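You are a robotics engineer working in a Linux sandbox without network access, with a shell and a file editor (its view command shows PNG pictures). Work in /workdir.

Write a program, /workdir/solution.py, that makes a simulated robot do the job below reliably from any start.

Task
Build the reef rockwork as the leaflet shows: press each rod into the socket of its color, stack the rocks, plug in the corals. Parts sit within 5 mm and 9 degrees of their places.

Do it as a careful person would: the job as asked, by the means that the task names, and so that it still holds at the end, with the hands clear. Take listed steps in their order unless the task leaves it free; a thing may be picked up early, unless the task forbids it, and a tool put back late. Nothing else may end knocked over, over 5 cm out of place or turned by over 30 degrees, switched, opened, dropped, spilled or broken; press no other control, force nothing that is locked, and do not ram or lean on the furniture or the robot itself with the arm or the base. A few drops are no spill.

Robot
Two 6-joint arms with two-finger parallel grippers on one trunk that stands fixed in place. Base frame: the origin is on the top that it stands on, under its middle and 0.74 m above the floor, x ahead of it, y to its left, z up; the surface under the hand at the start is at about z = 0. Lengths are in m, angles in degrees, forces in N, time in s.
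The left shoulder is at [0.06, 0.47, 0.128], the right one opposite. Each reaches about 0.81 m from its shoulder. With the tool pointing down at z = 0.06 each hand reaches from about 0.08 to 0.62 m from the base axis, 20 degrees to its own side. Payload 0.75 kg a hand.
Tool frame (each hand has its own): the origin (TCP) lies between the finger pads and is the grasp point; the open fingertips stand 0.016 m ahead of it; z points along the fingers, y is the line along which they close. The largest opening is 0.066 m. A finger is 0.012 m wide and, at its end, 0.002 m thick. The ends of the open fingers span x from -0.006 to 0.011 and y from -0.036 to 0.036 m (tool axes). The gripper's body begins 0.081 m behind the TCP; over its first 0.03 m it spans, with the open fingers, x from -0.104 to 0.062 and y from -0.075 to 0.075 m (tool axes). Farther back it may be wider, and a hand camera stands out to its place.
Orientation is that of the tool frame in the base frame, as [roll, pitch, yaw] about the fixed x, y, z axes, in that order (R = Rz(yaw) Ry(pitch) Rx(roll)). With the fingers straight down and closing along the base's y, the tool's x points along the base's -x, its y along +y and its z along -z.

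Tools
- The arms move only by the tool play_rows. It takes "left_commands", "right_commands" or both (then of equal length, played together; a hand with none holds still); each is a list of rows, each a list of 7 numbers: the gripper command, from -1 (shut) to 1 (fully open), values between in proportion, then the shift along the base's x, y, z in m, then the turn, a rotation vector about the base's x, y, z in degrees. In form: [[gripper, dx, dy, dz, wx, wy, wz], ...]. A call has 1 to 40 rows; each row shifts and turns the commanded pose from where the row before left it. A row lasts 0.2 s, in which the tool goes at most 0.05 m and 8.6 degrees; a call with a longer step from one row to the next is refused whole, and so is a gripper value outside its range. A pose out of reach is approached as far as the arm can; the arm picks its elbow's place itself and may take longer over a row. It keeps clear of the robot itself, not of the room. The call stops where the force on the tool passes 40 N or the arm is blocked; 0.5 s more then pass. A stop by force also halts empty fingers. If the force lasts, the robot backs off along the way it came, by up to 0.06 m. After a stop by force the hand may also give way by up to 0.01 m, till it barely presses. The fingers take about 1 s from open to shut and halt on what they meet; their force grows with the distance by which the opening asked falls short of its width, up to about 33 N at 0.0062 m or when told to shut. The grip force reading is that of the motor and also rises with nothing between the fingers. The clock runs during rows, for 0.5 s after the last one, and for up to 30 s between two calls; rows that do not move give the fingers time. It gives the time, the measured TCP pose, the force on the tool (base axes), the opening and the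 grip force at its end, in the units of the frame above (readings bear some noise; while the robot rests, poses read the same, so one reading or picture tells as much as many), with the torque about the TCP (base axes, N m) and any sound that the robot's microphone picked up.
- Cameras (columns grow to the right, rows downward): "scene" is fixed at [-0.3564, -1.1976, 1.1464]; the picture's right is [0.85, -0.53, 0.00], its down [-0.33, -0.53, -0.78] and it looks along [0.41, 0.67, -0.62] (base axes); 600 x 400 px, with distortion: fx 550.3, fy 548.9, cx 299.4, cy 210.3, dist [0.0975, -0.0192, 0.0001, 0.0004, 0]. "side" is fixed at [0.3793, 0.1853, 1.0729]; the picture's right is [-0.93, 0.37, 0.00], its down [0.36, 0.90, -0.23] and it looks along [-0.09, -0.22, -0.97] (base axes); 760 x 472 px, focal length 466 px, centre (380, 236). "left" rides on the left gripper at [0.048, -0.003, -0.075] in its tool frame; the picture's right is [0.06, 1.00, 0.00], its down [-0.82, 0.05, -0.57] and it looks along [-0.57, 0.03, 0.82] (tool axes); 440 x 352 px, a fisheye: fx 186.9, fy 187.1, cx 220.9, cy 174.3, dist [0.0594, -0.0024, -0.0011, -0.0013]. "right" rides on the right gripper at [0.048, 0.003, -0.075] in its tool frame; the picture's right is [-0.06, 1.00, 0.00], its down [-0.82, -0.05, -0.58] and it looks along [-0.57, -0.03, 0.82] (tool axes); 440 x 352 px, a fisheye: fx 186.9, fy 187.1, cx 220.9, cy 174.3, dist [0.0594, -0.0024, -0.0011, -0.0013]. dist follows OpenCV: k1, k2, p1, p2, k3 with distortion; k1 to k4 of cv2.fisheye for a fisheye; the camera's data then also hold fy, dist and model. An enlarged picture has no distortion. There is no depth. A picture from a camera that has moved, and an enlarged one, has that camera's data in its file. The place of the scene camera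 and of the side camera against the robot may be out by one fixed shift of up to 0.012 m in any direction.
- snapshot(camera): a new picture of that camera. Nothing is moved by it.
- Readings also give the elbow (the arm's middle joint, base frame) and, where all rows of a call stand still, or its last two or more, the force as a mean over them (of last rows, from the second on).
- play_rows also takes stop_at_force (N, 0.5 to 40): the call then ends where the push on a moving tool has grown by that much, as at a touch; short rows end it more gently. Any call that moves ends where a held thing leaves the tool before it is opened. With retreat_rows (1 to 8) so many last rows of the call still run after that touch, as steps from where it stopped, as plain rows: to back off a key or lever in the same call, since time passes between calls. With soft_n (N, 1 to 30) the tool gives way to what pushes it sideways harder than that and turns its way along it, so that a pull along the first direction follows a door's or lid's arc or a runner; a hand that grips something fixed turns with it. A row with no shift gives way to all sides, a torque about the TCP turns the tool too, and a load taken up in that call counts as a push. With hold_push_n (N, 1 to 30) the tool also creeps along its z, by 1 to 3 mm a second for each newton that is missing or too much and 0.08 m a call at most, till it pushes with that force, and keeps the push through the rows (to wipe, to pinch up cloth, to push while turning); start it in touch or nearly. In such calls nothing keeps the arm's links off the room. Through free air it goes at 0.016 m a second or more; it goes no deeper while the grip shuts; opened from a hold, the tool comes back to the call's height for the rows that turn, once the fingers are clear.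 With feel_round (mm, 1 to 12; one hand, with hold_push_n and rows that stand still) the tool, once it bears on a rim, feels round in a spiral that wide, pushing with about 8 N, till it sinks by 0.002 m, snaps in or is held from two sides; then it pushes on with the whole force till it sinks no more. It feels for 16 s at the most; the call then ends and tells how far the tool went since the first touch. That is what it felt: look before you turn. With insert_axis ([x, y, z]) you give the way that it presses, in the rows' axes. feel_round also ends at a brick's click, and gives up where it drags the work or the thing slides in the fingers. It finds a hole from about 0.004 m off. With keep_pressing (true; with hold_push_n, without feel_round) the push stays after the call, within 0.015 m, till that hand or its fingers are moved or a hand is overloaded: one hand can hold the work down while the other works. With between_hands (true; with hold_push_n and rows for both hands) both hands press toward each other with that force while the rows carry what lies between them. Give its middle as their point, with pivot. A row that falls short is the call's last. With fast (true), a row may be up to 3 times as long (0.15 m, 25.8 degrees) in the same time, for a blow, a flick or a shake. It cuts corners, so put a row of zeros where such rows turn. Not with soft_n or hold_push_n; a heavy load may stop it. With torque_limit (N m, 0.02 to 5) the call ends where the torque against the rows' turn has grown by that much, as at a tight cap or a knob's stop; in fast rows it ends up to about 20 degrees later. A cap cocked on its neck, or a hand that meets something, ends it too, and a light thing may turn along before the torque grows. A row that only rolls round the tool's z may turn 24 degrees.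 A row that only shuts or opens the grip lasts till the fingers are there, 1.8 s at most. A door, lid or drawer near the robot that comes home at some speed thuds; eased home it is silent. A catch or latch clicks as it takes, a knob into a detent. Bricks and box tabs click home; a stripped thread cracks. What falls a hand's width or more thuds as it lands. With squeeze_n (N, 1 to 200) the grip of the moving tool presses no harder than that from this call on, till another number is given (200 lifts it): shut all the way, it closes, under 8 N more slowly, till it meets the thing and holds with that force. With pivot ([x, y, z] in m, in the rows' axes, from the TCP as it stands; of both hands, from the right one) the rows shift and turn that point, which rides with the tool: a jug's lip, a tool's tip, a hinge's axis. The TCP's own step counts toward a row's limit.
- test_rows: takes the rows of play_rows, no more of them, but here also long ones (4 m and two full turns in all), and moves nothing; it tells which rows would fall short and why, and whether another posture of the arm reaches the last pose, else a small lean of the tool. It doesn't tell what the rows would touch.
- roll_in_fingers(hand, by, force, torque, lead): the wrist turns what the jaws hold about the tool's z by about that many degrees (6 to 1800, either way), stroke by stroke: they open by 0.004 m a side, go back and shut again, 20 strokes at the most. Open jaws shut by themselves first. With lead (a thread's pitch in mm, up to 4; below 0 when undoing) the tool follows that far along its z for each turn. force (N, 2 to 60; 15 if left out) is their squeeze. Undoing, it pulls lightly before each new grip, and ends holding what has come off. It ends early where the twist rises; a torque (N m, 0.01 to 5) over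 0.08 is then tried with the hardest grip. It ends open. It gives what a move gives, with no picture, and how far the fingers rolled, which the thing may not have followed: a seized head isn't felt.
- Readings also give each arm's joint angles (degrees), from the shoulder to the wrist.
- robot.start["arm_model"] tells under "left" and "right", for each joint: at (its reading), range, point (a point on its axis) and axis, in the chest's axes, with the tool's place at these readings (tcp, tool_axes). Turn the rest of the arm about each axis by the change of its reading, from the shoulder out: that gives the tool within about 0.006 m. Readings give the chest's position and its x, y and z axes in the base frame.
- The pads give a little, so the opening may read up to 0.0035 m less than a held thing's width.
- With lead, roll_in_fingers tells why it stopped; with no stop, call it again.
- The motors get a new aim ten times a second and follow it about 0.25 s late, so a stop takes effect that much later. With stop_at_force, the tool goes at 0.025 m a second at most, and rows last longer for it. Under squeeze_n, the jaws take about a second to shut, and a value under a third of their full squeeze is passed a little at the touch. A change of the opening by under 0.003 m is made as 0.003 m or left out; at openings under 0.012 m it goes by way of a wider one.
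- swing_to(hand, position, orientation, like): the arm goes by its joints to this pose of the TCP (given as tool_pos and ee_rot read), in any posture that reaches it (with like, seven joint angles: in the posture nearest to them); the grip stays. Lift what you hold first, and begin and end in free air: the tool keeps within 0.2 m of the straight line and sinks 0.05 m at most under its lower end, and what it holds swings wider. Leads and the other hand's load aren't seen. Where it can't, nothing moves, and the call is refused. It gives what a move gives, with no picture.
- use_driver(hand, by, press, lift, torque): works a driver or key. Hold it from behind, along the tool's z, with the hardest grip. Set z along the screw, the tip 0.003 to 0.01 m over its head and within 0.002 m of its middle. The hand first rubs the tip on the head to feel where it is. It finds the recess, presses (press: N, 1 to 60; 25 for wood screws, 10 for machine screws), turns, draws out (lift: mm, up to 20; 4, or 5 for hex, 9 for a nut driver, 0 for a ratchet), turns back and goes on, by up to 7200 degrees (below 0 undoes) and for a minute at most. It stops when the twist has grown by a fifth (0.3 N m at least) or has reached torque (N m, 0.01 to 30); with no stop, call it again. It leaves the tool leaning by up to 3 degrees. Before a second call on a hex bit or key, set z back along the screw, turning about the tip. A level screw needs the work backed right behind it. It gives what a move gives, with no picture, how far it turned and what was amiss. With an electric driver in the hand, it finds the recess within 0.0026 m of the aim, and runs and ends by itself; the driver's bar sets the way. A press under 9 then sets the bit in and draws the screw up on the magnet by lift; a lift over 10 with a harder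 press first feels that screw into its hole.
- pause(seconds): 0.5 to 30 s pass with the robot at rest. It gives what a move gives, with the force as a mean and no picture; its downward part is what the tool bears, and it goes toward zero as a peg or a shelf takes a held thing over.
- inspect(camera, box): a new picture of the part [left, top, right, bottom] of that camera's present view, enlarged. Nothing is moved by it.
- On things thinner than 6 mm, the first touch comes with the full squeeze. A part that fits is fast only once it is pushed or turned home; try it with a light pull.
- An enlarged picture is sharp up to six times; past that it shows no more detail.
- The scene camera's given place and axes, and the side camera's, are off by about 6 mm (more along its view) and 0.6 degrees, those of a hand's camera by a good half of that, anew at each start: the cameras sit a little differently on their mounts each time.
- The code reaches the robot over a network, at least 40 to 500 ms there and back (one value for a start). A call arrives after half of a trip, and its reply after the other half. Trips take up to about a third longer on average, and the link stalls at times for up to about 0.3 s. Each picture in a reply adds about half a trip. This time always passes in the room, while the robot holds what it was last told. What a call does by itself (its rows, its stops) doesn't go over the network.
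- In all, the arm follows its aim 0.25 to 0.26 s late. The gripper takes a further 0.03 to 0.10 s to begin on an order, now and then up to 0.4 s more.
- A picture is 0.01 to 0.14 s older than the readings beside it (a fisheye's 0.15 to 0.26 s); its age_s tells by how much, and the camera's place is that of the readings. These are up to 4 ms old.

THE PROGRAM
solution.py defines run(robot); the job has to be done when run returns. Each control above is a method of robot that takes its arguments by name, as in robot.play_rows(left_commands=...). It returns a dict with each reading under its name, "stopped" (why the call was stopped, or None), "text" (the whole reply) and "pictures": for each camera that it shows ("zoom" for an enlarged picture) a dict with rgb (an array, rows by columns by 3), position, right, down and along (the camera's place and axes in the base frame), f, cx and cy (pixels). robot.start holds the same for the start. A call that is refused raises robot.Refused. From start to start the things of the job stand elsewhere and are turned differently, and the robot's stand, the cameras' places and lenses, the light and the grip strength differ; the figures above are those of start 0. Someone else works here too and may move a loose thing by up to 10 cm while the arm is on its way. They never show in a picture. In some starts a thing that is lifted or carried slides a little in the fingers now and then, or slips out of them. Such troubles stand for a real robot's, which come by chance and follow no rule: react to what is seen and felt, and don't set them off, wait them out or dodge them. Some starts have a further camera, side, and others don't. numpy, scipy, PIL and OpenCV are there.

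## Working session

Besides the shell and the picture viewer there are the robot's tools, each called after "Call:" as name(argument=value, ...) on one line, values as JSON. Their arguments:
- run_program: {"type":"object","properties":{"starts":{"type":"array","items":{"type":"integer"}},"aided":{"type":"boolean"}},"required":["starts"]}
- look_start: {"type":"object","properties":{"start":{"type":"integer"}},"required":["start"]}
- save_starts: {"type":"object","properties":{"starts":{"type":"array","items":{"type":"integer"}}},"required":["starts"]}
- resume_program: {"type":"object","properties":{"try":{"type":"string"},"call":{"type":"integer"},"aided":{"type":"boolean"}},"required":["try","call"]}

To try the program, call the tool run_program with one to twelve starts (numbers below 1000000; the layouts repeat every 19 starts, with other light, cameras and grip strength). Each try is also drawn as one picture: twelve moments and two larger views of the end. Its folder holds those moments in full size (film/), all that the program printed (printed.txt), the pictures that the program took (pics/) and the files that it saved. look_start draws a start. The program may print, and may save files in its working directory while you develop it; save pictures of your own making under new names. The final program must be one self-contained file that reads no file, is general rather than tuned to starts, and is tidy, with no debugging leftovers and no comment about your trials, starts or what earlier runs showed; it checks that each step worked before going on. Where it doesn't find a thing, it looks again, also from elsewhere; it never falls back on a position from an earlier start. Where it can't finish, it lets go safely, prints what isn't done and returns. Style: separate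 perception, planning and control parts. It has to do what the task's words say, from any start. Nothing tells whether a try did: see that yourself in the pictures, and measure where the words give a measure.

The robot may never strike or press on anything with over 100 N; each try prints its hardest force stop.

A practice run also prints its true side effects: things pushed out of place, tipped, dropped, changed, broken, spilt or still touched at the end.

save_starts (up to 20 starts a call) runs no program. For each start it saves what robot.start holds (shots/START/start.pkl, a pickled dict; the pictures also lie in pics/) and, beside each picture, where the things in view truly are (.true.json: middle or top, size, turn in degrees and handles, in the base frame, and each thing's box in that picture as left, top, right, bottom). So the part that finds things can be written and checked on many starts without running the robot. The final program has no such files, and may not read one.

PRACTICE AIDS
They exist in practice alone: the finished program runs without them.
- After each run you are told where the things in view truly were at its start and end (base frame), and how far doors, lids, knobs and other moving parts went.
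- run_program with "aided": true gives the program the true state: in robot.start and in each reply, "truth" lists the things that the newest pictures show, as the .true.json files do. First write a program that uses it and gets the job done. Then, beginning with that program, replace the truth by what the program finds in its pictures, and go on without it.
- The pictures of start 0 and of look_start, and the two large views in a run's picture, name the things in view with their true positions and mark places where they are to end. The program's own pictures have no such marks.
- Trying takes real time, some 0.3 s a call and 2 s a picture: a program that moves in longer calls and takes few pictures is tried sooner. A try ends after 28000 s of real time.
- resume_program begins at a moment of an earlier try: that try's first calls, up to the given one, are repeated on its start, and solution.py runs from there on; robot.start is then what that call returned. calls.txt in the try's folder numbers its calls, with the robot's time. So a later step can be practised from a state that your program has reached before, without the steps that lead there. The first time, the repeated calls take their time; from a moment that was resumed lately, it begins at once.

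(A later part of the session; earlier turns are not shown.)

```bash
cd /workdir && sed -n 208,345p runs/041_start1044/trace.txt | cut -c1-260
```

```text
 630 1065  built pink rock a0.93 s1.00 n276 d [-0.2  1.5 -0.4] err [0.1 2.7 0.1] tilt 1/0 yaw -0 [180, 181]
 630 1065  check True 1.5 0.1 0.9 TRUE [-0.1  0.   0. ] t0 y0
 630 1065 == grey rock real 1252
 630 1065  carry left pitch -0 roll 0  0s
 635 1078  track grey rock a0.55 s1.00 n276 d [ 0.8 -0.1  0.3] err [-2.1  5.7  0.3] tilt 1/0 yaw -179 [182, 183]
 635 1078  carry left pitch -0 roll 0  0s
 637 1086  close a0.96 s1.00 n138 d [ 0.4 -0.3 -0.4] err [-2.2  5.5 -0.4] tilt 1/0 yaw 1 184
 640 1091  settle [0.5 0.9 0.2]
 644 1096  held a0.91 s0.71 n98 gap 47.6 d [ 0.3 -0.3  0.2] [-0.4 -0.6  0.3] err [-1.6  5.5 -1.3] tilt 1/1 yaw 1 185
 645 1106 CHAOS drop grey rock from [290.8  11.1 118.7]
 646 1107 !! None ['heard: thud']
 649 1111 CHAOS lands [0.18, -0.174, 0.024] -40.0 87
 649 1111 PRINT grey rock: dropped on purpose
 653 1118 == grey rock real 1299
 686 1167 locate grey rock a0.72 s0.86 n380 err [ 3.9  1.4 -4.5] tilt 92/87 yaw -3 8s 
 686 1167  built grey rock a0.12 s0.39 n762 d [-3.8 -3.  12.5] err [-22.6 115.7  74.5] tilt 1/87 yaw -59 [186, 187, 188, 189, 190, 191, 192, 193, 194, 195, 196, 197, 198, 199, 200, 201]
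 686 1167  carry right pitch -165 roll 88 STOP [200.   0.] 9s
 690 1192  track grey rock a0.67 s1.00 n220 d [ 2.9 -0.3 -1.4] err [ 5.2  2.4 -5.6] tilt 91/87 yaw 4 [202, 203]
 690 1192  track plate a0.50 s0.05 n50 d [0.4 4.4 0. ] err [1.  5.9 0. ] tilt 0/0 yaw 1 [202, 203]
 690 1192  carry right pitch -180 roll -89 STOP [200.   0.] 9s
 692 1208  close a0.70 s1.00 n110 d [-1.6 -0.2  1.3] err [ 3.9  2.  -5.3] tilt 94/87 yaw 2 204
 694 1212  settle [-0.6 -0.1 -1.1]
 699 1218  held a0.72 s0.74 n81 gap 35.9 d [ 0.9  0.2 -1.2] [-1.1  0.1  0.1] err [ 4.4  1.9 -4.2] tilt 96/86 yaw 3 205
 702 1229  held a0.62 s0.74 n81 gap 35.9 d [ 0.7  0.2 -1.8] [-0.4 -0.1 -0.5] err [0.  5.2 0.1] tilt 4/173 yaw 16 206
 705 1236  close a0.50 s0.75 n103 d [0.8 1.  1.5] err [-0.6  5.8  1.6] tilt 4/174 yaw 15 207
 705 1236 PRINT grey rock: it has moved
 708 1242 == grey rock real 1444
 713 1257  plate a0.93 s0.25 n287 err [0.9 1.7 0. ] tilt 0/0 yaw 1 [208, 209]
 713 1257  built green rod a0.96 s0.42 n69 d [ 0.  -0.1  0.1] err [1.7 1.8 0.1] tilt 0/0 [208, 209]
 714 1264 !! None ["right hand out of reach, approached as far as the arm can: row 21 (row 21: the arm would meet the robot's body; short by 0.028 m and 0.0 degrees)", 'the right forearm leant on something, up to 6 N']
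 714 1264 PRINT grey rock: the right arm fell short
 715 1265 !! None ['the right forearm leant on something, up to 5 N']
 716 1267 !! None ['the right forearm leant on something, up to 5 N']
 717 1269 !! None ['the right forearm leant on something, up to 4 N']
 719 1274  held a0.70 s0.74 n81 gap 35.5 d [ 1.3 -0.1 -1.4] [-1.   0.2 -0.1] err [ 1.3  1.8 -5.4] tilt 92/92 yaw 2 210
 727 1283  down [-1.8  1.6 16.6] 0:-0(-0.6 0.5 12.1) 0:-0(-1.6 -0.2 6.9) 0:0(-0.8 -0.1 2.2) 0:-0(-0.8 -0.2 0.0) 0:7(-0.3 0.6 -1.6) 0:9(-0.3 0.6 -1.6) 0:-1(0.7 1.5 -0.9)
 729 1287 == grey rock real 1502
 729 1287  carry right pitch 180 roll -89 STOP [200.   0.] 8s
 733 1300  track grey rock a0.60 s1.00 n220 d [-0.  -2.8  0.6] err [ 0.5  2.1 -4.6] tilt 96/87 yaw 5 [211, 212]
 733 1300  track plate a0.68 s0.18 n200 d [ 0.6 -0.8  0. ] err [1.5 0.9 0. ] tilt 0/0 yaw 1 [211, 212]
 733 1300  carry left pitch -30 roll 85 STOP [260.  80.] 8s
 736 1319  close a0.90 s1.00 n110 d [-0.8  0.5  1.6] err [-0.3  2.5 -2.1] tilt 88/87 yaw 1 213
 738 1323  settle [ 0.4  0.6 -0.3]
 743 1330  held a0.82 s0.75 n83 gap 35.9 d [-0.   1.  -1.5] [1.  0.2 1.4] err [-1.   3.3 -1.2] tilt 89/90 yaw 2 214
 745 1335  held a0.85 s0.74 n81 gap 35.9 d [-0.   0.9 -2.3] [0.4 0.3 0.3] err [0.1 2.5 0.6] tilt 1/3 yaw -1 215
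 747 1340  close a0.92 s0.77 n106 d [-0.8 -1.2  0.5] err [ 0.8  1.4 -0.1] tilt 1/3 yaw 1 216
 751 1348  settle [-0.3  0.3  3.5]
 759 1359  SLID
 759 1359  held a0.76 s0.49 n54 gap 49.1 d [ 5.6 -0.7 -7. ] [ 0.4 21.1  0. ] err [ 3.3 -1.3 -0.5] tilt 22/3 yaw 3 217
 762 1369  SLID
 762 1369  held a0.57 s0.51 n56 gap 49.1 d [-6.8  0.9  5.6] [  0.9 -20.4  -0.5] err [ 2.4  2.6 -0.9] tilt 24/24 yaw 1 218
 769 1378  down [ 1.4  0.4 14. ] 0:1(1.3 -0.0 11.3) 0:0(0.9 -0.6 7.3) 0:2(1.4 1.0 4.4) 0:3(1.5 1.4 4.1) 3:8(1.5 1.5 4.1) 0:-1(3.2 2.4 3.9)
 771 1381 == grey rock real 1611
 771 1381  carry left pitch 10 roll 0  0s
 776 1394  track grey rock a0.81 s1.00 n276 d [-1.8 -0.4 -0.4] err [ 0.6  2.1 -0.4] tilt 0/0 yaw 1 [219, 220]
 776 1394  track plate a0.73 s0.17 n170 d [-0.7  0.6  0. ] err [0.2 2.2 0. ] tilt 0/0 yaw 1 [219, 220]
 776 1394  carry left pitch 10 roll 0  0s
 778 1397  close a0.96 s1.00 n138 d [0.2 0.3 0.3] err [ 0.7  2.4 -0. ] tilt 0/0 yaw 1 221
 781 1402  settle [-1.1 -0.1  0.5]
 785 1408  held a0.97 s0.70 n97 gap 47.6 d [-0.  -0.2  0.3] [-0.3 -0.3  0. ] err [0.6 2.5 0. ] tilt 0/1 yaw 1 222
 789 1415  plate a0.96 s0.17 n213 err [0.5 1.7 0. ] tilt 0/0 yaw 1 [223, 224]
 789 1415  built green rod a1.00 s0.42 n73 d [0.  0.2 0.3] err [1.4 1.9 0.3] tilt 0/0 [223, 224]
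 792 1417  held a0.86 s0.70 n96 gap 47.6 d [ 0.1 -0.4  0.3] [ 0.1 -0.3  0.1] err [ 0.5  1.3 -0.6] tilt 1/1 yaw 1 226
 796 1425  settle [-0.2 -0.1 -1.9]
 804 1434  down [-0.2 -0.1 22.1] 0:-1(-0.1 1.0 18.1) 0:-0(-0.0 -0.2 17.5) 5:2(-0.2 1.6 12.4) 0:1(-0.4 0.4 1.5) 0:1(-0.7 0.2 -0.1) 0:4(-0.7 0.0 -0.2) 2:7(-0.7 0.0 -0.3) 0:-1(-0.6 0.4 -0.1)
 810 1441  built grey rock a0.92 s1.00 n276 d [-1.1 -0.4 -0.2] err [ 0.2  1.4 -0.2] tilt 0/0 yaw 1 [227, 228]
 810 1441  check True 1.1 -0.2 0.4 TRUE [ 0.1  0.5 -0. ] t0 y0
 810 1441 == teal staghorn coral real 1684
 811 1441  accepts True
 811 1441  carry right pitch 30 roll 0  1s
 816 1455  track teal staghorn coral a0.78 s1.00 n185 d [ 0.9 -0.  -0.4] err [ 6.3  1.8 -0.9] tilt 0/0 [229, 230]
 816 1455  track orange polyp coral a0.70 s0.28 n54 d [ 1.  -0.1 -0.7] err [ 5.2  1.8 -0.7] tilt 0/0 [229, 230]
 817 1455  accepts True
 817 1455  carry right pitch 30 roll 0  1s
 821 1468  close a0.87 s1.00 n99 d [-0.3  0.5  0.2] err [ 6.   2.2 -0.8] tilt 0/0 231
 825 1475  settle [1.1 0.6 0.5]
 829 1481  held a0.86 s0.55 n59 gap 24.2 d [-0.1  0.6 -0.6] [-0.9  0.4  0.5] err [6.7 2.9 0.1] tilt 1/2 232
 833 1491  plate a0.92 s0.20 n234 err [1.7 1.7 0. ] tilt 0/0 yaw 1 [233, 234]
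 833 1491  built pink rock a0.93 s0.74 n204 d [-0.1  0.3 -0.3] err [ 0.3  3.1 -0.2] tilt 1/0 yaw 0 [233, 234]
 836 1493  held a0.88 s0.56 n60 gap 24.2 d [-0.1  0.6 -0.6] [-0.8  0.4  0.4] err [1.  1.5 0.3] tilt 0/0 236
 840 1501  settle [-0.1  2.8  6.5]
 854 1518  down [-0.1  2.8 25.5] 0:-0(-0.6 -1.0 20.0) 0:1(-0.2 -0.4 15.5) 0:0(-0.3 -0.1 11.7) 0:5(-0.1 -0.2 10.4) 0:0(-0.1 -0.2 10.5) 5:5(-0.1 -0.6 10.4) 10:5(-0.5 -1.7 1.8) 5:6(-0.4 -1.1 0.3) 5:7(-0.4 -0.8 0.3) 10:10(-0.4 -0.8 0.2) 15:15(-0.4 -1.0 0.2) 20:22(
 860 1529  plugged teal staghorn coral a0.79 s0.91 n175 d [ 1.  -1.2  0.1] err [ 0.2  1.6 -0.4] tilt 0/0 [237, 238]
 860 1529  check True 1.5 0.1 0.3 TRUE [-0.2  1.   0.5] t0
 860 1529 == orange polyp coral real 1810
 860 1529  carry right pitch 10 roll 0  1s
 865 1538  track orange polyp coral a0.92 s1.00 n176 d [ 0.3  0.5 -1. ] err [ 4.5  2.3 -1. ] tilt 0/0 [239, 240]
 865 1538  carry right pitch 10 roll 0  1s
 868 1542  close a0.84 s0.97 n76 d [0.4 0.3 0. ] err [ 4.9  2.6 -1. ] tilt 0/0 241
 872 1549  settle [-0.8  0.7 -1. ]
 877 1555  held a0.97 s0.43 n34 gap 24.6 d [-0.1  0.1  0.2] [-0.  -0.1  0. ] err [ 5.   2.3 -1.4] tilt 1/3 242
 881 1562  plate a0.82 s0.15 n210 err [0.8 1.6 0. ] tilt 0/0 yaw 1 [243, 244]
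 881 1562  built long arch rock a0.82 s0.48 n159 d [ 0.2  0.3 -0.1] err [0.4 2.4 0.2] tilt 0/0 yaw 0 [243, 244]
 884 1565  held a0.85 s0.42 n34 gap 24.6 d [-0.1  0.1  0.2] [-0.  -0.1  0. ] err [ 2.2  2.  -2. ] tilt 0/3 246
 888 1573  settle [ 0.6 -1.2  0. ]
 902 1589  down [ 0.6 -1.2 19. ] 0:1(0.4 -0.4 18.3) 5:2(-0.0 -1.5 10.8) 0:1(0.5 0.0 8.3) 0:6(0.6 0.2 8.1) 5:9(1.1 0.3 5.3) 5:8(1.1 0.2 4.9) 10:9(0.6 -0.6 -1.1) 5:10(0.7 -0.4 -1.0) 10:16(0.7 -0.3 -1.1) 15:18(0.5 -0.2 -1.2) 20:26(0.5 -0.2 -1.3) 22:26(0.5 -0.2 -1
 908 1597  plugged orange polyp coral a0.81 s0.90 n154 d [ 0.4 -1.1 -0.4] err [ 1.   2.2 -0.4] tilt 0/2 [247, 248]
 908 1597  check True 1.2 -0.4 0.3 TRUE [ 2.  -0.1  0. ] t2
 908 1597 == green brain coral real 1921
 908 1597  carry right pitch 20 roll 0  1s
 913 1607  track green brain coral a0.82 s1.00 n168 d [-1.   0.3  0.2] err [ 3.7  4.  -0.3] tilt 0/0 [249, 250]
 913 1607  track holder a0.95 s0.74 n166 d [ 1.4 -0.2 -2.5]  [249, 250]
 913 1607  carry right pitch 20 roll 0  1s
 916 1612  close a0.77 s1.00 n82 d [2.6 0.3 3.7] err [6.3 4.2 3.4] tilt 0/0 251
 919 1617  settle [-0.8 -0.7 -0.1]
 924 1623  held a0.96 s0.64 n56 gap 24.2 d [3.4 0.6 1.6] [-0.4 -0.1  0.1] err [2.8 3.1 1.2] tilt 1/6 252
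 925 1631 CHAOS drop green brain coral from [279.8 -61.6 166. ]
 926 1633 !! None ['heard: thud']
 929 1636 CHAOS lands [0.309, 0.025, 0.013] -33.0 103
 929 1636 PRINT green brain coral: dropped on purpose
 932 1641 == green brain coral real 1962
 966 1688 locate green brain coral a0.90 s1.00 n395 err [-0.1  2.4  0.4] tilt 104/103 4s 
 966 1688  plugged green brain coral None [253, 254, 255, 256, 257, 258, 259, 260, 261, 262, 263, 264, 265, 266, 267, 268]
 966 1688  carry left pitch 100 roll 0  0s
 971 1706  track green brain coral a0.94 s1.00 n197 d [ 0.3  0.5 -1.2] err [-0.   2.8  0. ] tilt 102/103 [269, 270]
 971 1706  track plate a0.65 s0.23 n290 d [ 0.4 -0.6  0. ] err [1.2 1.  0. ] tilt 0/0 yaw -1 [269, 270]
 971 1706  carry left pitch 100 roll 0  1s
 974 1712  close a0.93 s1.00 n100 d [ 0.1  0.2 -0. ] err [ 0.2  3.  -0. ] tilt 102/103 271
 975 1714  settle [ 0.6 -0.9 -0.5]
 979 1719  SLID
 979 1719  held a1.00 s0.48 n48 gap 24.2 d [ 2.5 -0.6 -1.3] [-0.1 -2.7 -1. ] err [0.7 4.6 2.6] tilt 100/99 272
 983 1725  plate a0.92 s0.20 n299 err [1.  1.8 0. ] tilt 0/0 yaw 1 [273, 274]
 983 1725  built grey rock a0.93 s0.92 n255 d [-0.1 -0.1 -0.1] err [ 0.4  1.4 -0.3] tilt 0/0 yaw 1 [273, 274]
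 986 1729  held a0.72 s0.48 n47 gap 24.2 d [-0.6 -0.1 -0. ] [ 0.   0.3 -0. ] err [ 3.9  3.1 -1.1] tilt 2/2 276
 989 1735  settle [ 0.3 -0.9  0.4]
1002 1750  down [ 0.3 -0.9 19.4] 0:2(0.1 -0.6 16.7) 0:1(0.0 -0.3 13.5) 0:0(-0.1 0.3 12.0) 0:2(-0.2 0.3 12.0) 5:9(-0.0 -0.2 11.9) 10:15(0.4 -0.2 11.7) 15:17(2.3 -0.1 9.9) 15:13(10.6 1.9 1.6) 10:16(10.8 2.0 1.5) 15:18(10.8 1.9 1.2) 20:25(10.8 1.8 1.2) 23:29(10.8
1008 1760  plugged green brain coral None [277, 278]
1008 1760  plate a0.90 s0.27 n378 err [0.2 1.4 0. ] tilt 0/0 yaw 1 [277, 278]
1008 1760 PRINT green brain coral: it is not where it was put
1011 1767 == green brain coral real 2131
1011 1767  carry left pitch 20 roll 0  1s
1016 1777  plugged green brain coral None [279, 280]
1016 1777  track green brain coral a0.68 s0.90 n161 d [8.4 4.4 5.7] err [1.8 1.8 1.7] tilt 0/35 [279, 280]
1016 1777  track plate a0.82 s0.24 n339 d [ 1.5 -0.3  0. ] err [1.7 1.1 0. ] tilt 0/0 yaw 0 [279, 280]
1016 1777  carry left pitch 20 roll 0  1s
1019 1784  close a0.70 s1.00 n81 d [3.1 0.6 2.3] err [4.8 2.4 4. ] tilt 0/35 281
1022 1789  settle [-0.1 -0.6  0.6]
1025 1794 ** moved grey rock [0.161, -0.058, 0.086] -93.0 0 -> [0.163, -0.058, 0.124] -93.0 1
```

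```bash
cd /workdir && cat dev/src/45_search.py dev/src/47_track.py
```

```text
# =============================================================================
# Perception: searching the table for a thing
# =============================================================================

TABLE_AREA = ((-0.12, -0.72), (0.82, 0.72))
WIDE_AREA = ((-0.15, -0.92), (0.82, 0.92))  # a part that has fallen may roll so far


def area_round(thing, frame, margin):
    middle, half = apply(frame, UP * thing.height / 2)[:2], thing.size.max() / 2 + margin
    return middle - half, middle + half


def section(cloud, height):
    """Points that span the level cut through a convex body."""
    low, high = cloud[cloud[:, 2] <= height, None], cloud[None, cloud[:, 2] > height]
    return (low + (high - low) * (height - low[..., 2:]) / (high - low)[..., 2:]).reshape(-1, 3)[:, :2]


def contrast_kernel(points, cell):
    """Takes the mean within the points' hull less the mean of a band round it."""
    half = int((np.abs(points).max() + 0.014) / cell) + 1
    inner = np.zeros((2 * half + 1, 2 * half + 1), np.uint8)
    cv2.fillConvexPoly(inner, cv2.convexHull(((points[:, ::-1] / cell + half) * 16).astype(np.int32)), 1, shift=4)
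    away = cv2.distanceTransform(1 - inner, cv2.DIST_L2, 5) * cell
    band = (away > 0.003) & (away < 0.013)
    return (inner / inner.sum() - band / band.sum()).astype(np.float32)


class Search:
    """Lays several views onto level planes over an area, and finds where they agree on a thing."""

    def __init__(self, thing, views, scene, area=TABLE_AREA):
        self.thing, self.views, self.layers, self.likes = thing, views, {}, {}
        self.cell = 0.004 if np.ptp(area, axis=0).max() > 0.3 else 0.002
        axes = [np.arange(low, high, self.cell) for low, high in zip(*area)]
        self.grid = np.stack(np.meshgrid(*axes, [0.0], indexing="ij"), axis=-1)[:, :, 0]
        if isinstance(thing, Part):
            self.grid[..., 2] = scene.ground(self.grid)
        self.unexplained = [self._unexplained(view, scene.known([thing])) for view in views]

    def _unexplained(self, view, others):
        """Mask of the pixels that show neither the robot nor a known thing that might be mistaken."""
        clouds = [block.corners() for block in view.screens]
        clouds += [apply(other.frame, other.cloud) for other in others if isinstance(other, Leaflet)]
        clouds += [apply(other.frame, cloud) for other in others for cloud, colour in other.patches()
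                   if np.abs(np.subtract(TONES[colour], TONES[self.thing.colour])[:2]).max() < 0.2]
        return view.clear * (1 - cv2.dilate(view.silhouette(clouds), None, iterations=2))

    def _layer(self, colour, height):
        """How much the plane at this height shows the colour, on average over the views."""
        if colour not in self.likes:
            self.likes[colour] = [likeness(view.tones, colour) * mask for view, mask in zip(self.views, self.unexplained)]
        if (colour, height) not in self.layers:
            points, total, weights = self.grid + height * UP, 0.1 * 0.15, 0.15
            for view, like, mask in zip(self.views, self.likes[colour], self.unexplained):
                pixels, steepness = view.project(points), np.maximum(unit(view.eye - points)[..., 2], 0.0) ** 2
                total, weights = total + steepness * view.sample(like, pixels), weights + steepness * view.sample(mask, pixels)
            self.layers[colour, height] = (total / weights).astype(np.float32)
        return self.layers[colour, height]

    def _scores(self, posture):
        total, weights = 0.0, 0.0
        for cloud, colour in self.thing.patches():
            cloud = apply(posture, cloud)
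            low, span = cloud[:, 2].min(), np.ptp(cloud[:, 2])
            shares = (0.5,) if span < 0.012 else (0.25, 0.9) if span < 0.06 else (0.35, 0.65, 0.95)
            weight = (1.0 if colour == self.thing.colour else 0.35) / len(shares)
            for height in low + span * np.array(shares):
                layer = self._layer(colour, round(height, 3))
                total += weight * cv2.filter2D(layer, -1, contrast_kernel(section(cloud, height), self.cell),
                                               borderType=cv2.BORDER_REPLICATE)
                weights += weight
        return total / weights

    def proposals(self, postures, places, turns):
        """Scores and frames: the best few places, each with its best few distinct postures."""
        scores = np.array([self._scores(posture) for posture in postures])
        rim = int(self.thing.size[:2].min() / 2 / self.cell) + 1
        scores[:, :rim] = scores[:, -rim:] = scores[:, :, :rim] = scores[:, :, -rim:] = -1.0
        found, least = [], max(0.7 * scores.max(), 0.12)
        for _ in range(places):
            peak = self.grid[np.unravel_index(np.argmax(scores.max(axis=0)), scores.shape[1:])]
            near, here = norm(self.grid - peak) < 0.03, []
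            local = scores[:, near]
            for index in np.argsort(-local.max(axis=1)):
                frame = shifted(postures[index], self.grid[near][np.argmax(local[index])])
                if local[index].max() > least and len(here) < turns and all(
                        norm(difference(frame, other)[3:]) > rad(25) for _, other in here):
                    here.append((local[index].max(), frame))
            found += here
            scores[:, near] = -1.0
        return found


def fit_thing(thing, views, scene, guess):
    """Fits a thing that rests near the guessed pose, in the few views that show it best."""
    points = apply(guess, thing.cloud)
    middle = points.mean(axis=0)
    worth = [(view.shows(view.project(points[None])).mean() + 0.01) * unit(view.eye - middle)[2] / view.grain(middle) for view in views]
    views = [views[index] for index in np.argsort(worth)[::-1][:4]]
    lean = 0.15 if tilt_of(guess) > rad(10) else 0.04 if isinstance(thing, Rod) else 0.012
    spreads = (0.01, 0.01, 0.0, 0.0, 0.0, 0.1) if thing is scene.plate else (0.01, 0.01, 0.003, lean, lean, 0.3)
    spreads = (0.01, 0.01, 0.001, 0.0, 0.0, 0.3) if isinstance(thing, Holder) else spreads
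    return fit_pose(thing.contours, views, guess, spreads, pivot=middle, blocks=scene.hiding(thing))


def right_way_round(thing, views, scene, fit):
    """The best of a fit and the fits of the thing turned round or over."""
    if fit.agreement > 0.9 or fit.agreement < 0.25:
        return fit
    fits = [fit] + [fit_thing(thing, views, scene, frame) for frame in thing.lookalikes(fit.frame)]
    return max(fits, key=lambda each: each.agreement + 0.04 * (each is fit) + 0.04 * each.frame[2, 2])


def best_fit(thing, views, scene, area, postures, places, turns):
    best, result = 0.0, None
    for score, frame in Search(thing, views, scene, area).proposals(postures, places, turns):
        fit = fit_thing(thing, views, scene, frame)
        merit = fit.agreement * (score + 0.5) * np.clip(fit.seen / 0.15 - 1, 0.0, 1.0)
        if merit > best:
            best, result = merit, fit
    return result and right_way_round(thing, views, scene, result)


def locate(thing, views, scene, area=TABLE_AREA):
    """The best fit of the thing within an area, or None if nothing there looks like it."""
    fit = best_fit(thing, views, scene, area, thing.postures(), 3, 2)
    if fit is not None and fit.agreement < 0.75 and thing.rare_postures():
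        rare = best_fit(thing, views, scene, area_round(thing, fit.frame, 0.04), thing.rare_postures(), 1, 16)
        if rare is not None and rare.agreement > fit.agreement + 0.1:
            return rare
    return fit
# =============================================================================
# Perception: keeping the scene up to date
# =============================================================================

MOVED_BY = 0.13  # how far a loose thing may have been moved


def convincing(fit, least=0.45):
    return fit is not None and fit.count > 20 and fit.agreement > least


def refuted(fit, least):
    """Whether enough of a thing's place is in view to tell that it is not there."""
    return fit.count > 10 and fit.agreement < least


def outline_points(thing):
    """The corners of the box round a thing."""
    return apply(thing.frame, box_corners(thing.size * (-0.45, -0.45, 0.05), thing.size * (0.45, 0.45, 1.0)))


def track(thing, views, scene, least_seen=0.0):
    """Fits a known thing anew, or finds where it has been moved; tells whether the views show it."""
    fit = fit_thing(thing, views, scene, scene.resting(thing))
    if fit.seen < least_seen:
        return False
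    fit = right_way_round(thing, views, scene, fit)
    if fit.agreement < 0.65:
        moved = locate(thing, views, scene, area_round(thing, thing.frame, MOVED_BY))
        fit = moved if convincing(moved) and moved.agreement > fit.agreement + 0.1 else fit
    if convincing(fit):
        scene.move(thing, fit.frame)
    return convincing(fit)


def track_neighbours(part, views, scene):
    plate = scene.plate.frame
    for thing in scene.known([scene.leaflet, part]):
        if not thing.placed and min(block.distance(part.middle) for block in thing.blocks()) < 0.12:
            track(thing, views, scene, least_seen=0.55)
    if norm(difference(plate, scene.plate.frame)[:2]) < 0.006:  # it was measured better before
        scene.move(scene.plate, plate)


def fit_close(part, view, scene, guess):
    """Refines the pose of a part that is about to be grasped."""
    lean = 0.03 if tilt_of(guess) > rad(10) else 0.012
    return fit_pose(part.contours, [view], guess, (0.004, 0.004, 0.002, lean, lean, 0.05), (0.006, 0.003, 0.002, 0.0015),
                    pivot=apply(guess, UP * part.height / 2), blocks=scene.hiding(part))


def fit_held(part, view, held):
    """Fits a part that was taken at `held` in the tool frame; also tells whether it has slid from there."""
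    def attempt(step, spreads, reaches):
        return fit_pose(part.contours, [view], view.tool @ nudged(held, step, PAD), spreads, reaches,
                        axes=view.tool[:3, :3], pivot=apply(view.tool, PAD))

    firm = attempt(np.zeros(6), (0.0012, 0.0015, 0.0012, 0.02, 0.02, 0.02), (0.004, 0.002, 0.0015))
    pitches = (0.0,) if firm.agreement > 0.7 else (0.0, -0.25, 0.25, -0.5, 0.5)
    slides = (0.0, -0.016, -0.008, 0.008) if isinstance(part, Rod) and firm.agreement < 0.9 else (0.0,)
    steps = [np.r_[0, 0, 0, 0, pitch, 0] for pitch in pitches] + [np.r_[slide * held[:3, 2], 0, 0, 0] for slide in slides[1:]]
    loose = min((attempt(step, (0.006, 0.002, 0.006, 0.04, 0.2, 0.04), (0.01, 0.005, 0.002, 0.0015)) for step in steps),
                key=lambda fit: fit.misfit)
    slid = loose.misfit < 0.8 * firm.misfit - 0.00003
    return (loose if slid else firm), slid


def fit_plate(point, views, scene):
    """Refines the pose of the plate, with what it carries, from views of the place round a point."""
    plate = scene.plate
    fit = fit_pose(plate.contours, views, plate.frame, (0.004, 0.004, 0.0, 0.0, 0.0, 0.012), pivot=point, blocks=scene.hiding(plate))
    if convincing(fit):
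        scene.move(plate, fit.frame)
    return fit


def fit_built(part, views, scene, guess, play=0.003):
    """Fits a part that is in or on its supports, or nearly."""
    spreads = (play, play, play, 8 * play, 8 * play, 30 * play)
    hiding = scene.blocks([part, *(support for support in part.supports if isinstance(support, Rod))])
    return fit_pose(part.contours, views, guess, spreads, (2 * play, 0.003, 0.002, 0.0015), blocks=hiding)


def fit_placed(part, views, scene, guess):
    """The fit of a part that has been put in its place, or None if the views do not show it there."""
    if not isinstance(part, Coral):
        fit = fit_built(part, views, scene, guess)
        return fit if convincing(fit) else None
    # A coral's disc shows poorly on pale rock, so it is only sought along the axis of its hole.
    fit = max((fit_pose(part.contours, views, shifted(scene.goal(part), height * UP), (0.001, 0.001, 0.002, 0.02, 0.02, 0.0),
                        (0.002, 0.0015), blocks=scene.hiding(part)) for height in (0.0, 0.004, 0.008)),
              key=lambda each: each.agreement)
    return fit if convincing(fit, 0.52) else None


def plate_has_moved(view, scene):
    """Whether a view shows that the plate, with the parts on it, is not where it was."""
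    plate = scene.plate
    return refuted(fit_pose(plate.contours, [view], plate.frame, np.full(6, 0.0005), (0.0015,), blocks=scene.hiding(plate)), 0.38)


def has_risen(part, view, scene, rise):
    """Whether a view shows a part that was in its place lifted by so much."""
    low, high = (fit_built(part, [view], scene, shifted(part.frame, height * UP), 0.0005) for height in (0.0, rise))
    return high.agreement > low.agreement + 0.2


def fit_supports(part, views, scene):
    """Refines the poses of what a part goes into or onto; tells whether the views show it."""
    fit_plate(scene.entries(part).mean(axis=0), views, scene)
    if isinstance(part, Rod):
        return convincing(fit_pose(ring_contours(part.colour), views, pose(scene.entries(part)[0]), np.full(6, 0.0005), (0.0015,)))
    fits = [fit_built(support, views, scene, support.frame, 0.0015) for support in part.supports]
    if isinstance(part, Coral) and convincing(fits[0]):
        part.supports[0].frame = fits[0].frame
    return all(convincing(fit) and norm(difference(fit.frame, support.frame)[:2]) < 0.003
               for fit, support in zip(fits, part.supports))
```

```bash
cd /workdir && sed -n 333,334p runs/041_start1044/trace.txt | cut -c1-700; sed -n 345,400p runs/041_start1044/trace.txt | cut -c1-220; cat /tmp/vh.py
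```

```text
1002 1750  down [ 0.3 -0.9 19.4] 0:2(0.1 -0.6 16.7) 0:1(0.0 -0.3 13.5) 0:0(-0.1 0.3 12.0) 0:2(-0.2 0.3 12.0) 5:9(-0.0 -0.2 11.9) 10:15(0.4 -0.2 11.7) 15:17(2.3 -0.1 9.9) 15:13(10.6 1.9 1.6) 10:16(10.8 2.0 1.5) 15:18(10.8 1.9 1.2) 20:25(10.8 1.8 1.2) 23:29(10.8 1.7 1.2) 0:2(10.9 1.7 1.5)
1008 1760  plugged green brain coral None [277, 278]
1025 1794 ** moved grey rock [0.161, -0.058, 0.086] -93.0 0 -> [0.163, -0.058, 0.124] -93.0 1
1026 1794  held a0.81 s0.61 n54 gap 23.0 d [ 2.5 -2.7  0.7] [ 0.  -0.4 -0. ] err [1.1 4.  3.9] tilt 1/30 282
1027 1797 ** moved grey rock [0.163, -0.058, 0.124] -93.0 1 -> [0.106, -0.117, 0.162] -67.0 14
1029 1799 ** moved grey rock [0.106, -0.117, 0.163] -67.0 14 -> [0.226, -0.063, 0.165] -83.0 4
1030 1799  plate a0.17 s0.16 n232 err [-1.7  7.3  0. ] tilt 0/0 yaw 1 [283, 284]
1030 1799  built grey rock a0.16 s0.78 n215 d [-1.3  5.4  0.7] err [-65.7  12.4 -78.6] tilt 0/4 yaw -6 [283, 284]
1030 1799  supports FAIL
1031 1806 ** moved grey rock [0.226, -0.063, 0.165] -83.0 4 -> [0.297, 0.503, 0.259] 1.0 26
1033 1808 ** moved grey rock [0.297, 0.503, 0.259] 1.0 24 -> [0.478, 0.418, 0.246] -14.0 3
1035 1811 ** moved grey rock [0.478, 0.418, 0.246] -14.0 3 -> [0.255, 0.323, 0.257] -43.0 24
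1037 1814 ** moved grey rock [0.255, 0.323, 0.257] -43.0 23 -> [0.097, 0.222, 0.251] -89.0 22
1039 1816 ** moved grey rock [0.097, 0.222, 0.251] -89.0 21 -> [0.087, 0.046, 0.241] -94.0 4
1041 1818 ** moved grey rock [0.087, 0.045, 0.241] -94.0 4 -> [0.307, 0.107, 0.245] -63.0 5
1043 1822 ** moved grey rock [0.307, 0.107, 0.245] -63.0 5 -> [0.3, 0.501, 0.253] 0.0 20
1055 1836  track plate a0.62 s0.83 n2481 d [ 0.8 -0.2  0. ] err [1.  1.2 0. ] tilt 0/0 yaw 0 [285, 286, 287, 288, 289, 290, 291, 292, 293, 294, 295, 296]
1055 1836 locate plate a0.62 s0.83 n2481 err [1.  1.2 0. ] tilt 0/0 yaw 0 9s 
1057 1858 ** moved grey rock [0.3, 0.502, 0.252] 0.0 11 -> [0.086, -0.11, 0.19] -68.0 17
1059 1861 ** moved grey rock [0.086, -0.11, 0.19] -68.0 16 -> [0.235, -0.053, 0.152] -72.0 20
1060 1861  plate a0.17 s0.21 n302 err [0.4 0.8 0. ] tilt 0/0 yaw 1 [297, 298]
1060 1861  built grey rock a0.11 s0.88 n242 d [-4.8  0.7 -0.5] err [-78.7  -3.5 -66.8] tilt 0/20 yaw -18 [297, 298]
1060 1861  supports FAIL
1061 1867 ** moved grey rock [0.235, -0.052, 0.152] -72.0 20 -> [0.283, 0.48, 0.252] -1.0 40
1063 1869 ** moved grey rock [0.283, 0.481, 0.252] -1.0 39 -> [0.483, 0.474, 0.237] -3.0 25
1065 1872 ** moved grey rock [0.483, 0.474, 0.237] -3.0 25 -> [0.263, 0.386, 0.254] -28.0 36
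1067 1875 ** moved grey rock [0.263, 0.386, 0.254] -28.0 36 -> [0.106, 0.202, 0.248] -85.0 33
1069 1877 ** moved grey rock [0.106, 0.202, 0.248] -85.0 33 -> [0.037, 0.036, 0.237] -97.0 26
1071 1880 ** moved grey rock [0.037, 0.035, 0.237] -97.0 26 -> [0.333, 0.155, 0.24] -53.0 26
1073 1884 ** moved grey rock [0.333, 0.155, 0.24] -53.0 26 -> [0.29, 0.517, 0.251] 6.0 34
1085 1898  track plate a0.57 s0.79 n2272 d [-0.2  0.2  0. ] err [0.9 1.4 0. ] tilt 0/0 yaw 1 [299, 300, 301, 302, 303, 304, 305, 306, 307, 308, 309, 310]
1085 1898 locate plate a0.57 s0.79 n2272 err [0.9 1.4 0. ] tilt 0/0 yaw 1 5s 
1087 1916 ** moved grey rock [0.291, 0.517, 0.249] 1.0 25 -> [0.287, -0.015, 0.178] -78.0 40
1089 1919 ** moved grey rock [0.287, -0.015, 0.178] -78.0 40 -> [0.1, -0.054, 0.165] -92.0 34
1090 1919  plate a0.16 s0.21 n298 err [0.4 1.5 0. ] tilt 0/0 yaw 1 [311, 312]
1090 1919  built grey rock a0.07 s0.95 n261 d [-0.2  0.3 -1.3] err [ 61.3  -1.6 -80.6] tilt 0/34 yaw -0 [311, 312]
1090 1919  supports FAIL
1091 1926 ** moved grey rock [0.1, -0.054, 0.165] -92.0 34 -> [0.289, 0.572, 0.251] 15.0 25
1093 1928 ** moved grey rock [0.289, 0.572, 0.251] 15.0 24 -> [0.484, 0.507, 0.238] -4.0 30
1095 1931 ** moved grey rock [0.484, 0.508, 0.239] -4.0 30 -> [0.252, 0.361, 0.248] -40.0 24
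1097 1934 ** moved grey rock [0.252, 0.361, 0.248] -40.0 24 -> [0.157, 0.227, 0.243] -78.0 24
1099 1936 ** moved grey rock [0.157, 0.227, 0.243] -78.0 23 -> [0.023, 0.045, 0.236] -104.0 24
1101 1939 ** moved grey rock [0.023, 0.045, 0.236] -104.0 24 -> [0.258, 0.036, 0.237] -75.0 29
1103 1944 ** moved grey rock [0.258, 0.036, 0.237] -75.0 29 -> [0.29, 0.513, 0.249] 1.0 23
1115 1959  track plate a0.57 s0.67 n1928 d [-0.2  0.2  0. ] err [0.6 1.6 0. ] tilt 0/0 yaw 1 [313, 314, 315, 316, 317, 318, 319, 320, 321, 322, 323, 324]
1115 1959 locate plate a0.57 s0.67 n1928 err [0.6 1.6 0. ] tilt 0/0 yaw 1 5s 
1115 1959 PRINT green brain coral: its place was not found
1117 1974 ** moved grey rock [0.29, 0.512, 0.248] -2.0 17 -> [0.412, 0.464, 0.032] 16.0 37
1118 1974  held a0.74 s0.60 n53 gap 19.5 d [3.1 0.6 1.6] [-0.2 -0.   0.1] err [-5.7  1.5  9.5] tilt 1/18 325
1119 1976 ** moved grey rock [0.412, 0.464, 0.031] 16.0 36 -> [0.427, 0.462, 0.025] 16.0 35
1122 1979  down [12.8 -7.  36.3] 0:13(2.0 -8.7 33.6) 0:20(3.4 -9.2 33.4) 0:16(3.0 -11.8 32.7)
1124 1983 ** moved grey rock [0.424, 0.455, 0.025] 8.0 53 -> [0.428, 0.418, 0.028] -16.0 125
1124 1983 ** moved green brain coral [0.418, 0.432, 0.044] -8.0 52 -> [0.414, 0.395, 0.014] -41.0 106
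1125 1984 == green brain coral real 2443
1125 1984  carry left pitch 20 roll 0  1s
1131 1993  track green brain coral a0.13 s1.00 n166 d [-5.8 -3.1 -2. ] err [-11.9  40.2  34.2] tilt 0/106 [326, 327]
1131 1993 locate green brain coral a0.61 s1.00 n203 err [-3.8  3.2 -0.8] tilt 103/106 1s [326, 327]
1131 1993  carry left pitch 68 roll 0  1s
import sys; sys.path.insert(0,'/workdir/dev')
from watch import *
import plot
# folder view ids: raw view with the fit that used it and the mask's border
L=load(sys.argv[1]); ims=[]
for i in map(int,sys.argv[2:]):
    v=L['V'][i]; im=v.rgb.copy()
    cs,_=cv2.findContours(v.clear.astype(np.uint8),cv2.RETR_LIST,cv2.CHAIN_APPROX_NONE); cv2.drawContours(im,cs,-1,(0,255,255),1)
    rs=[r for r in L['fits'] if i in r['views'] and r['fit'] and len(r['views'])<4]
    for r in rs[:1]:
        sc,t=scene_of(r); im=overlay(v,t.contours(r['fit'].frame,v.eye),im)
    if v.lens.fisheye: im=im[:,44:396]
    ims.append(cv2.resize(im,(400,400),interpolation=cv2.INTER_AREA))
plot.grid(ims,min(len(ims),4 if len(ims)>6 else 3),'/tmp/a.png')
```

```bash
cd /workdir && python3 /tmp/vh.py 041_start1044 272 276 277 278 281 282
```

```text
(no output)
```

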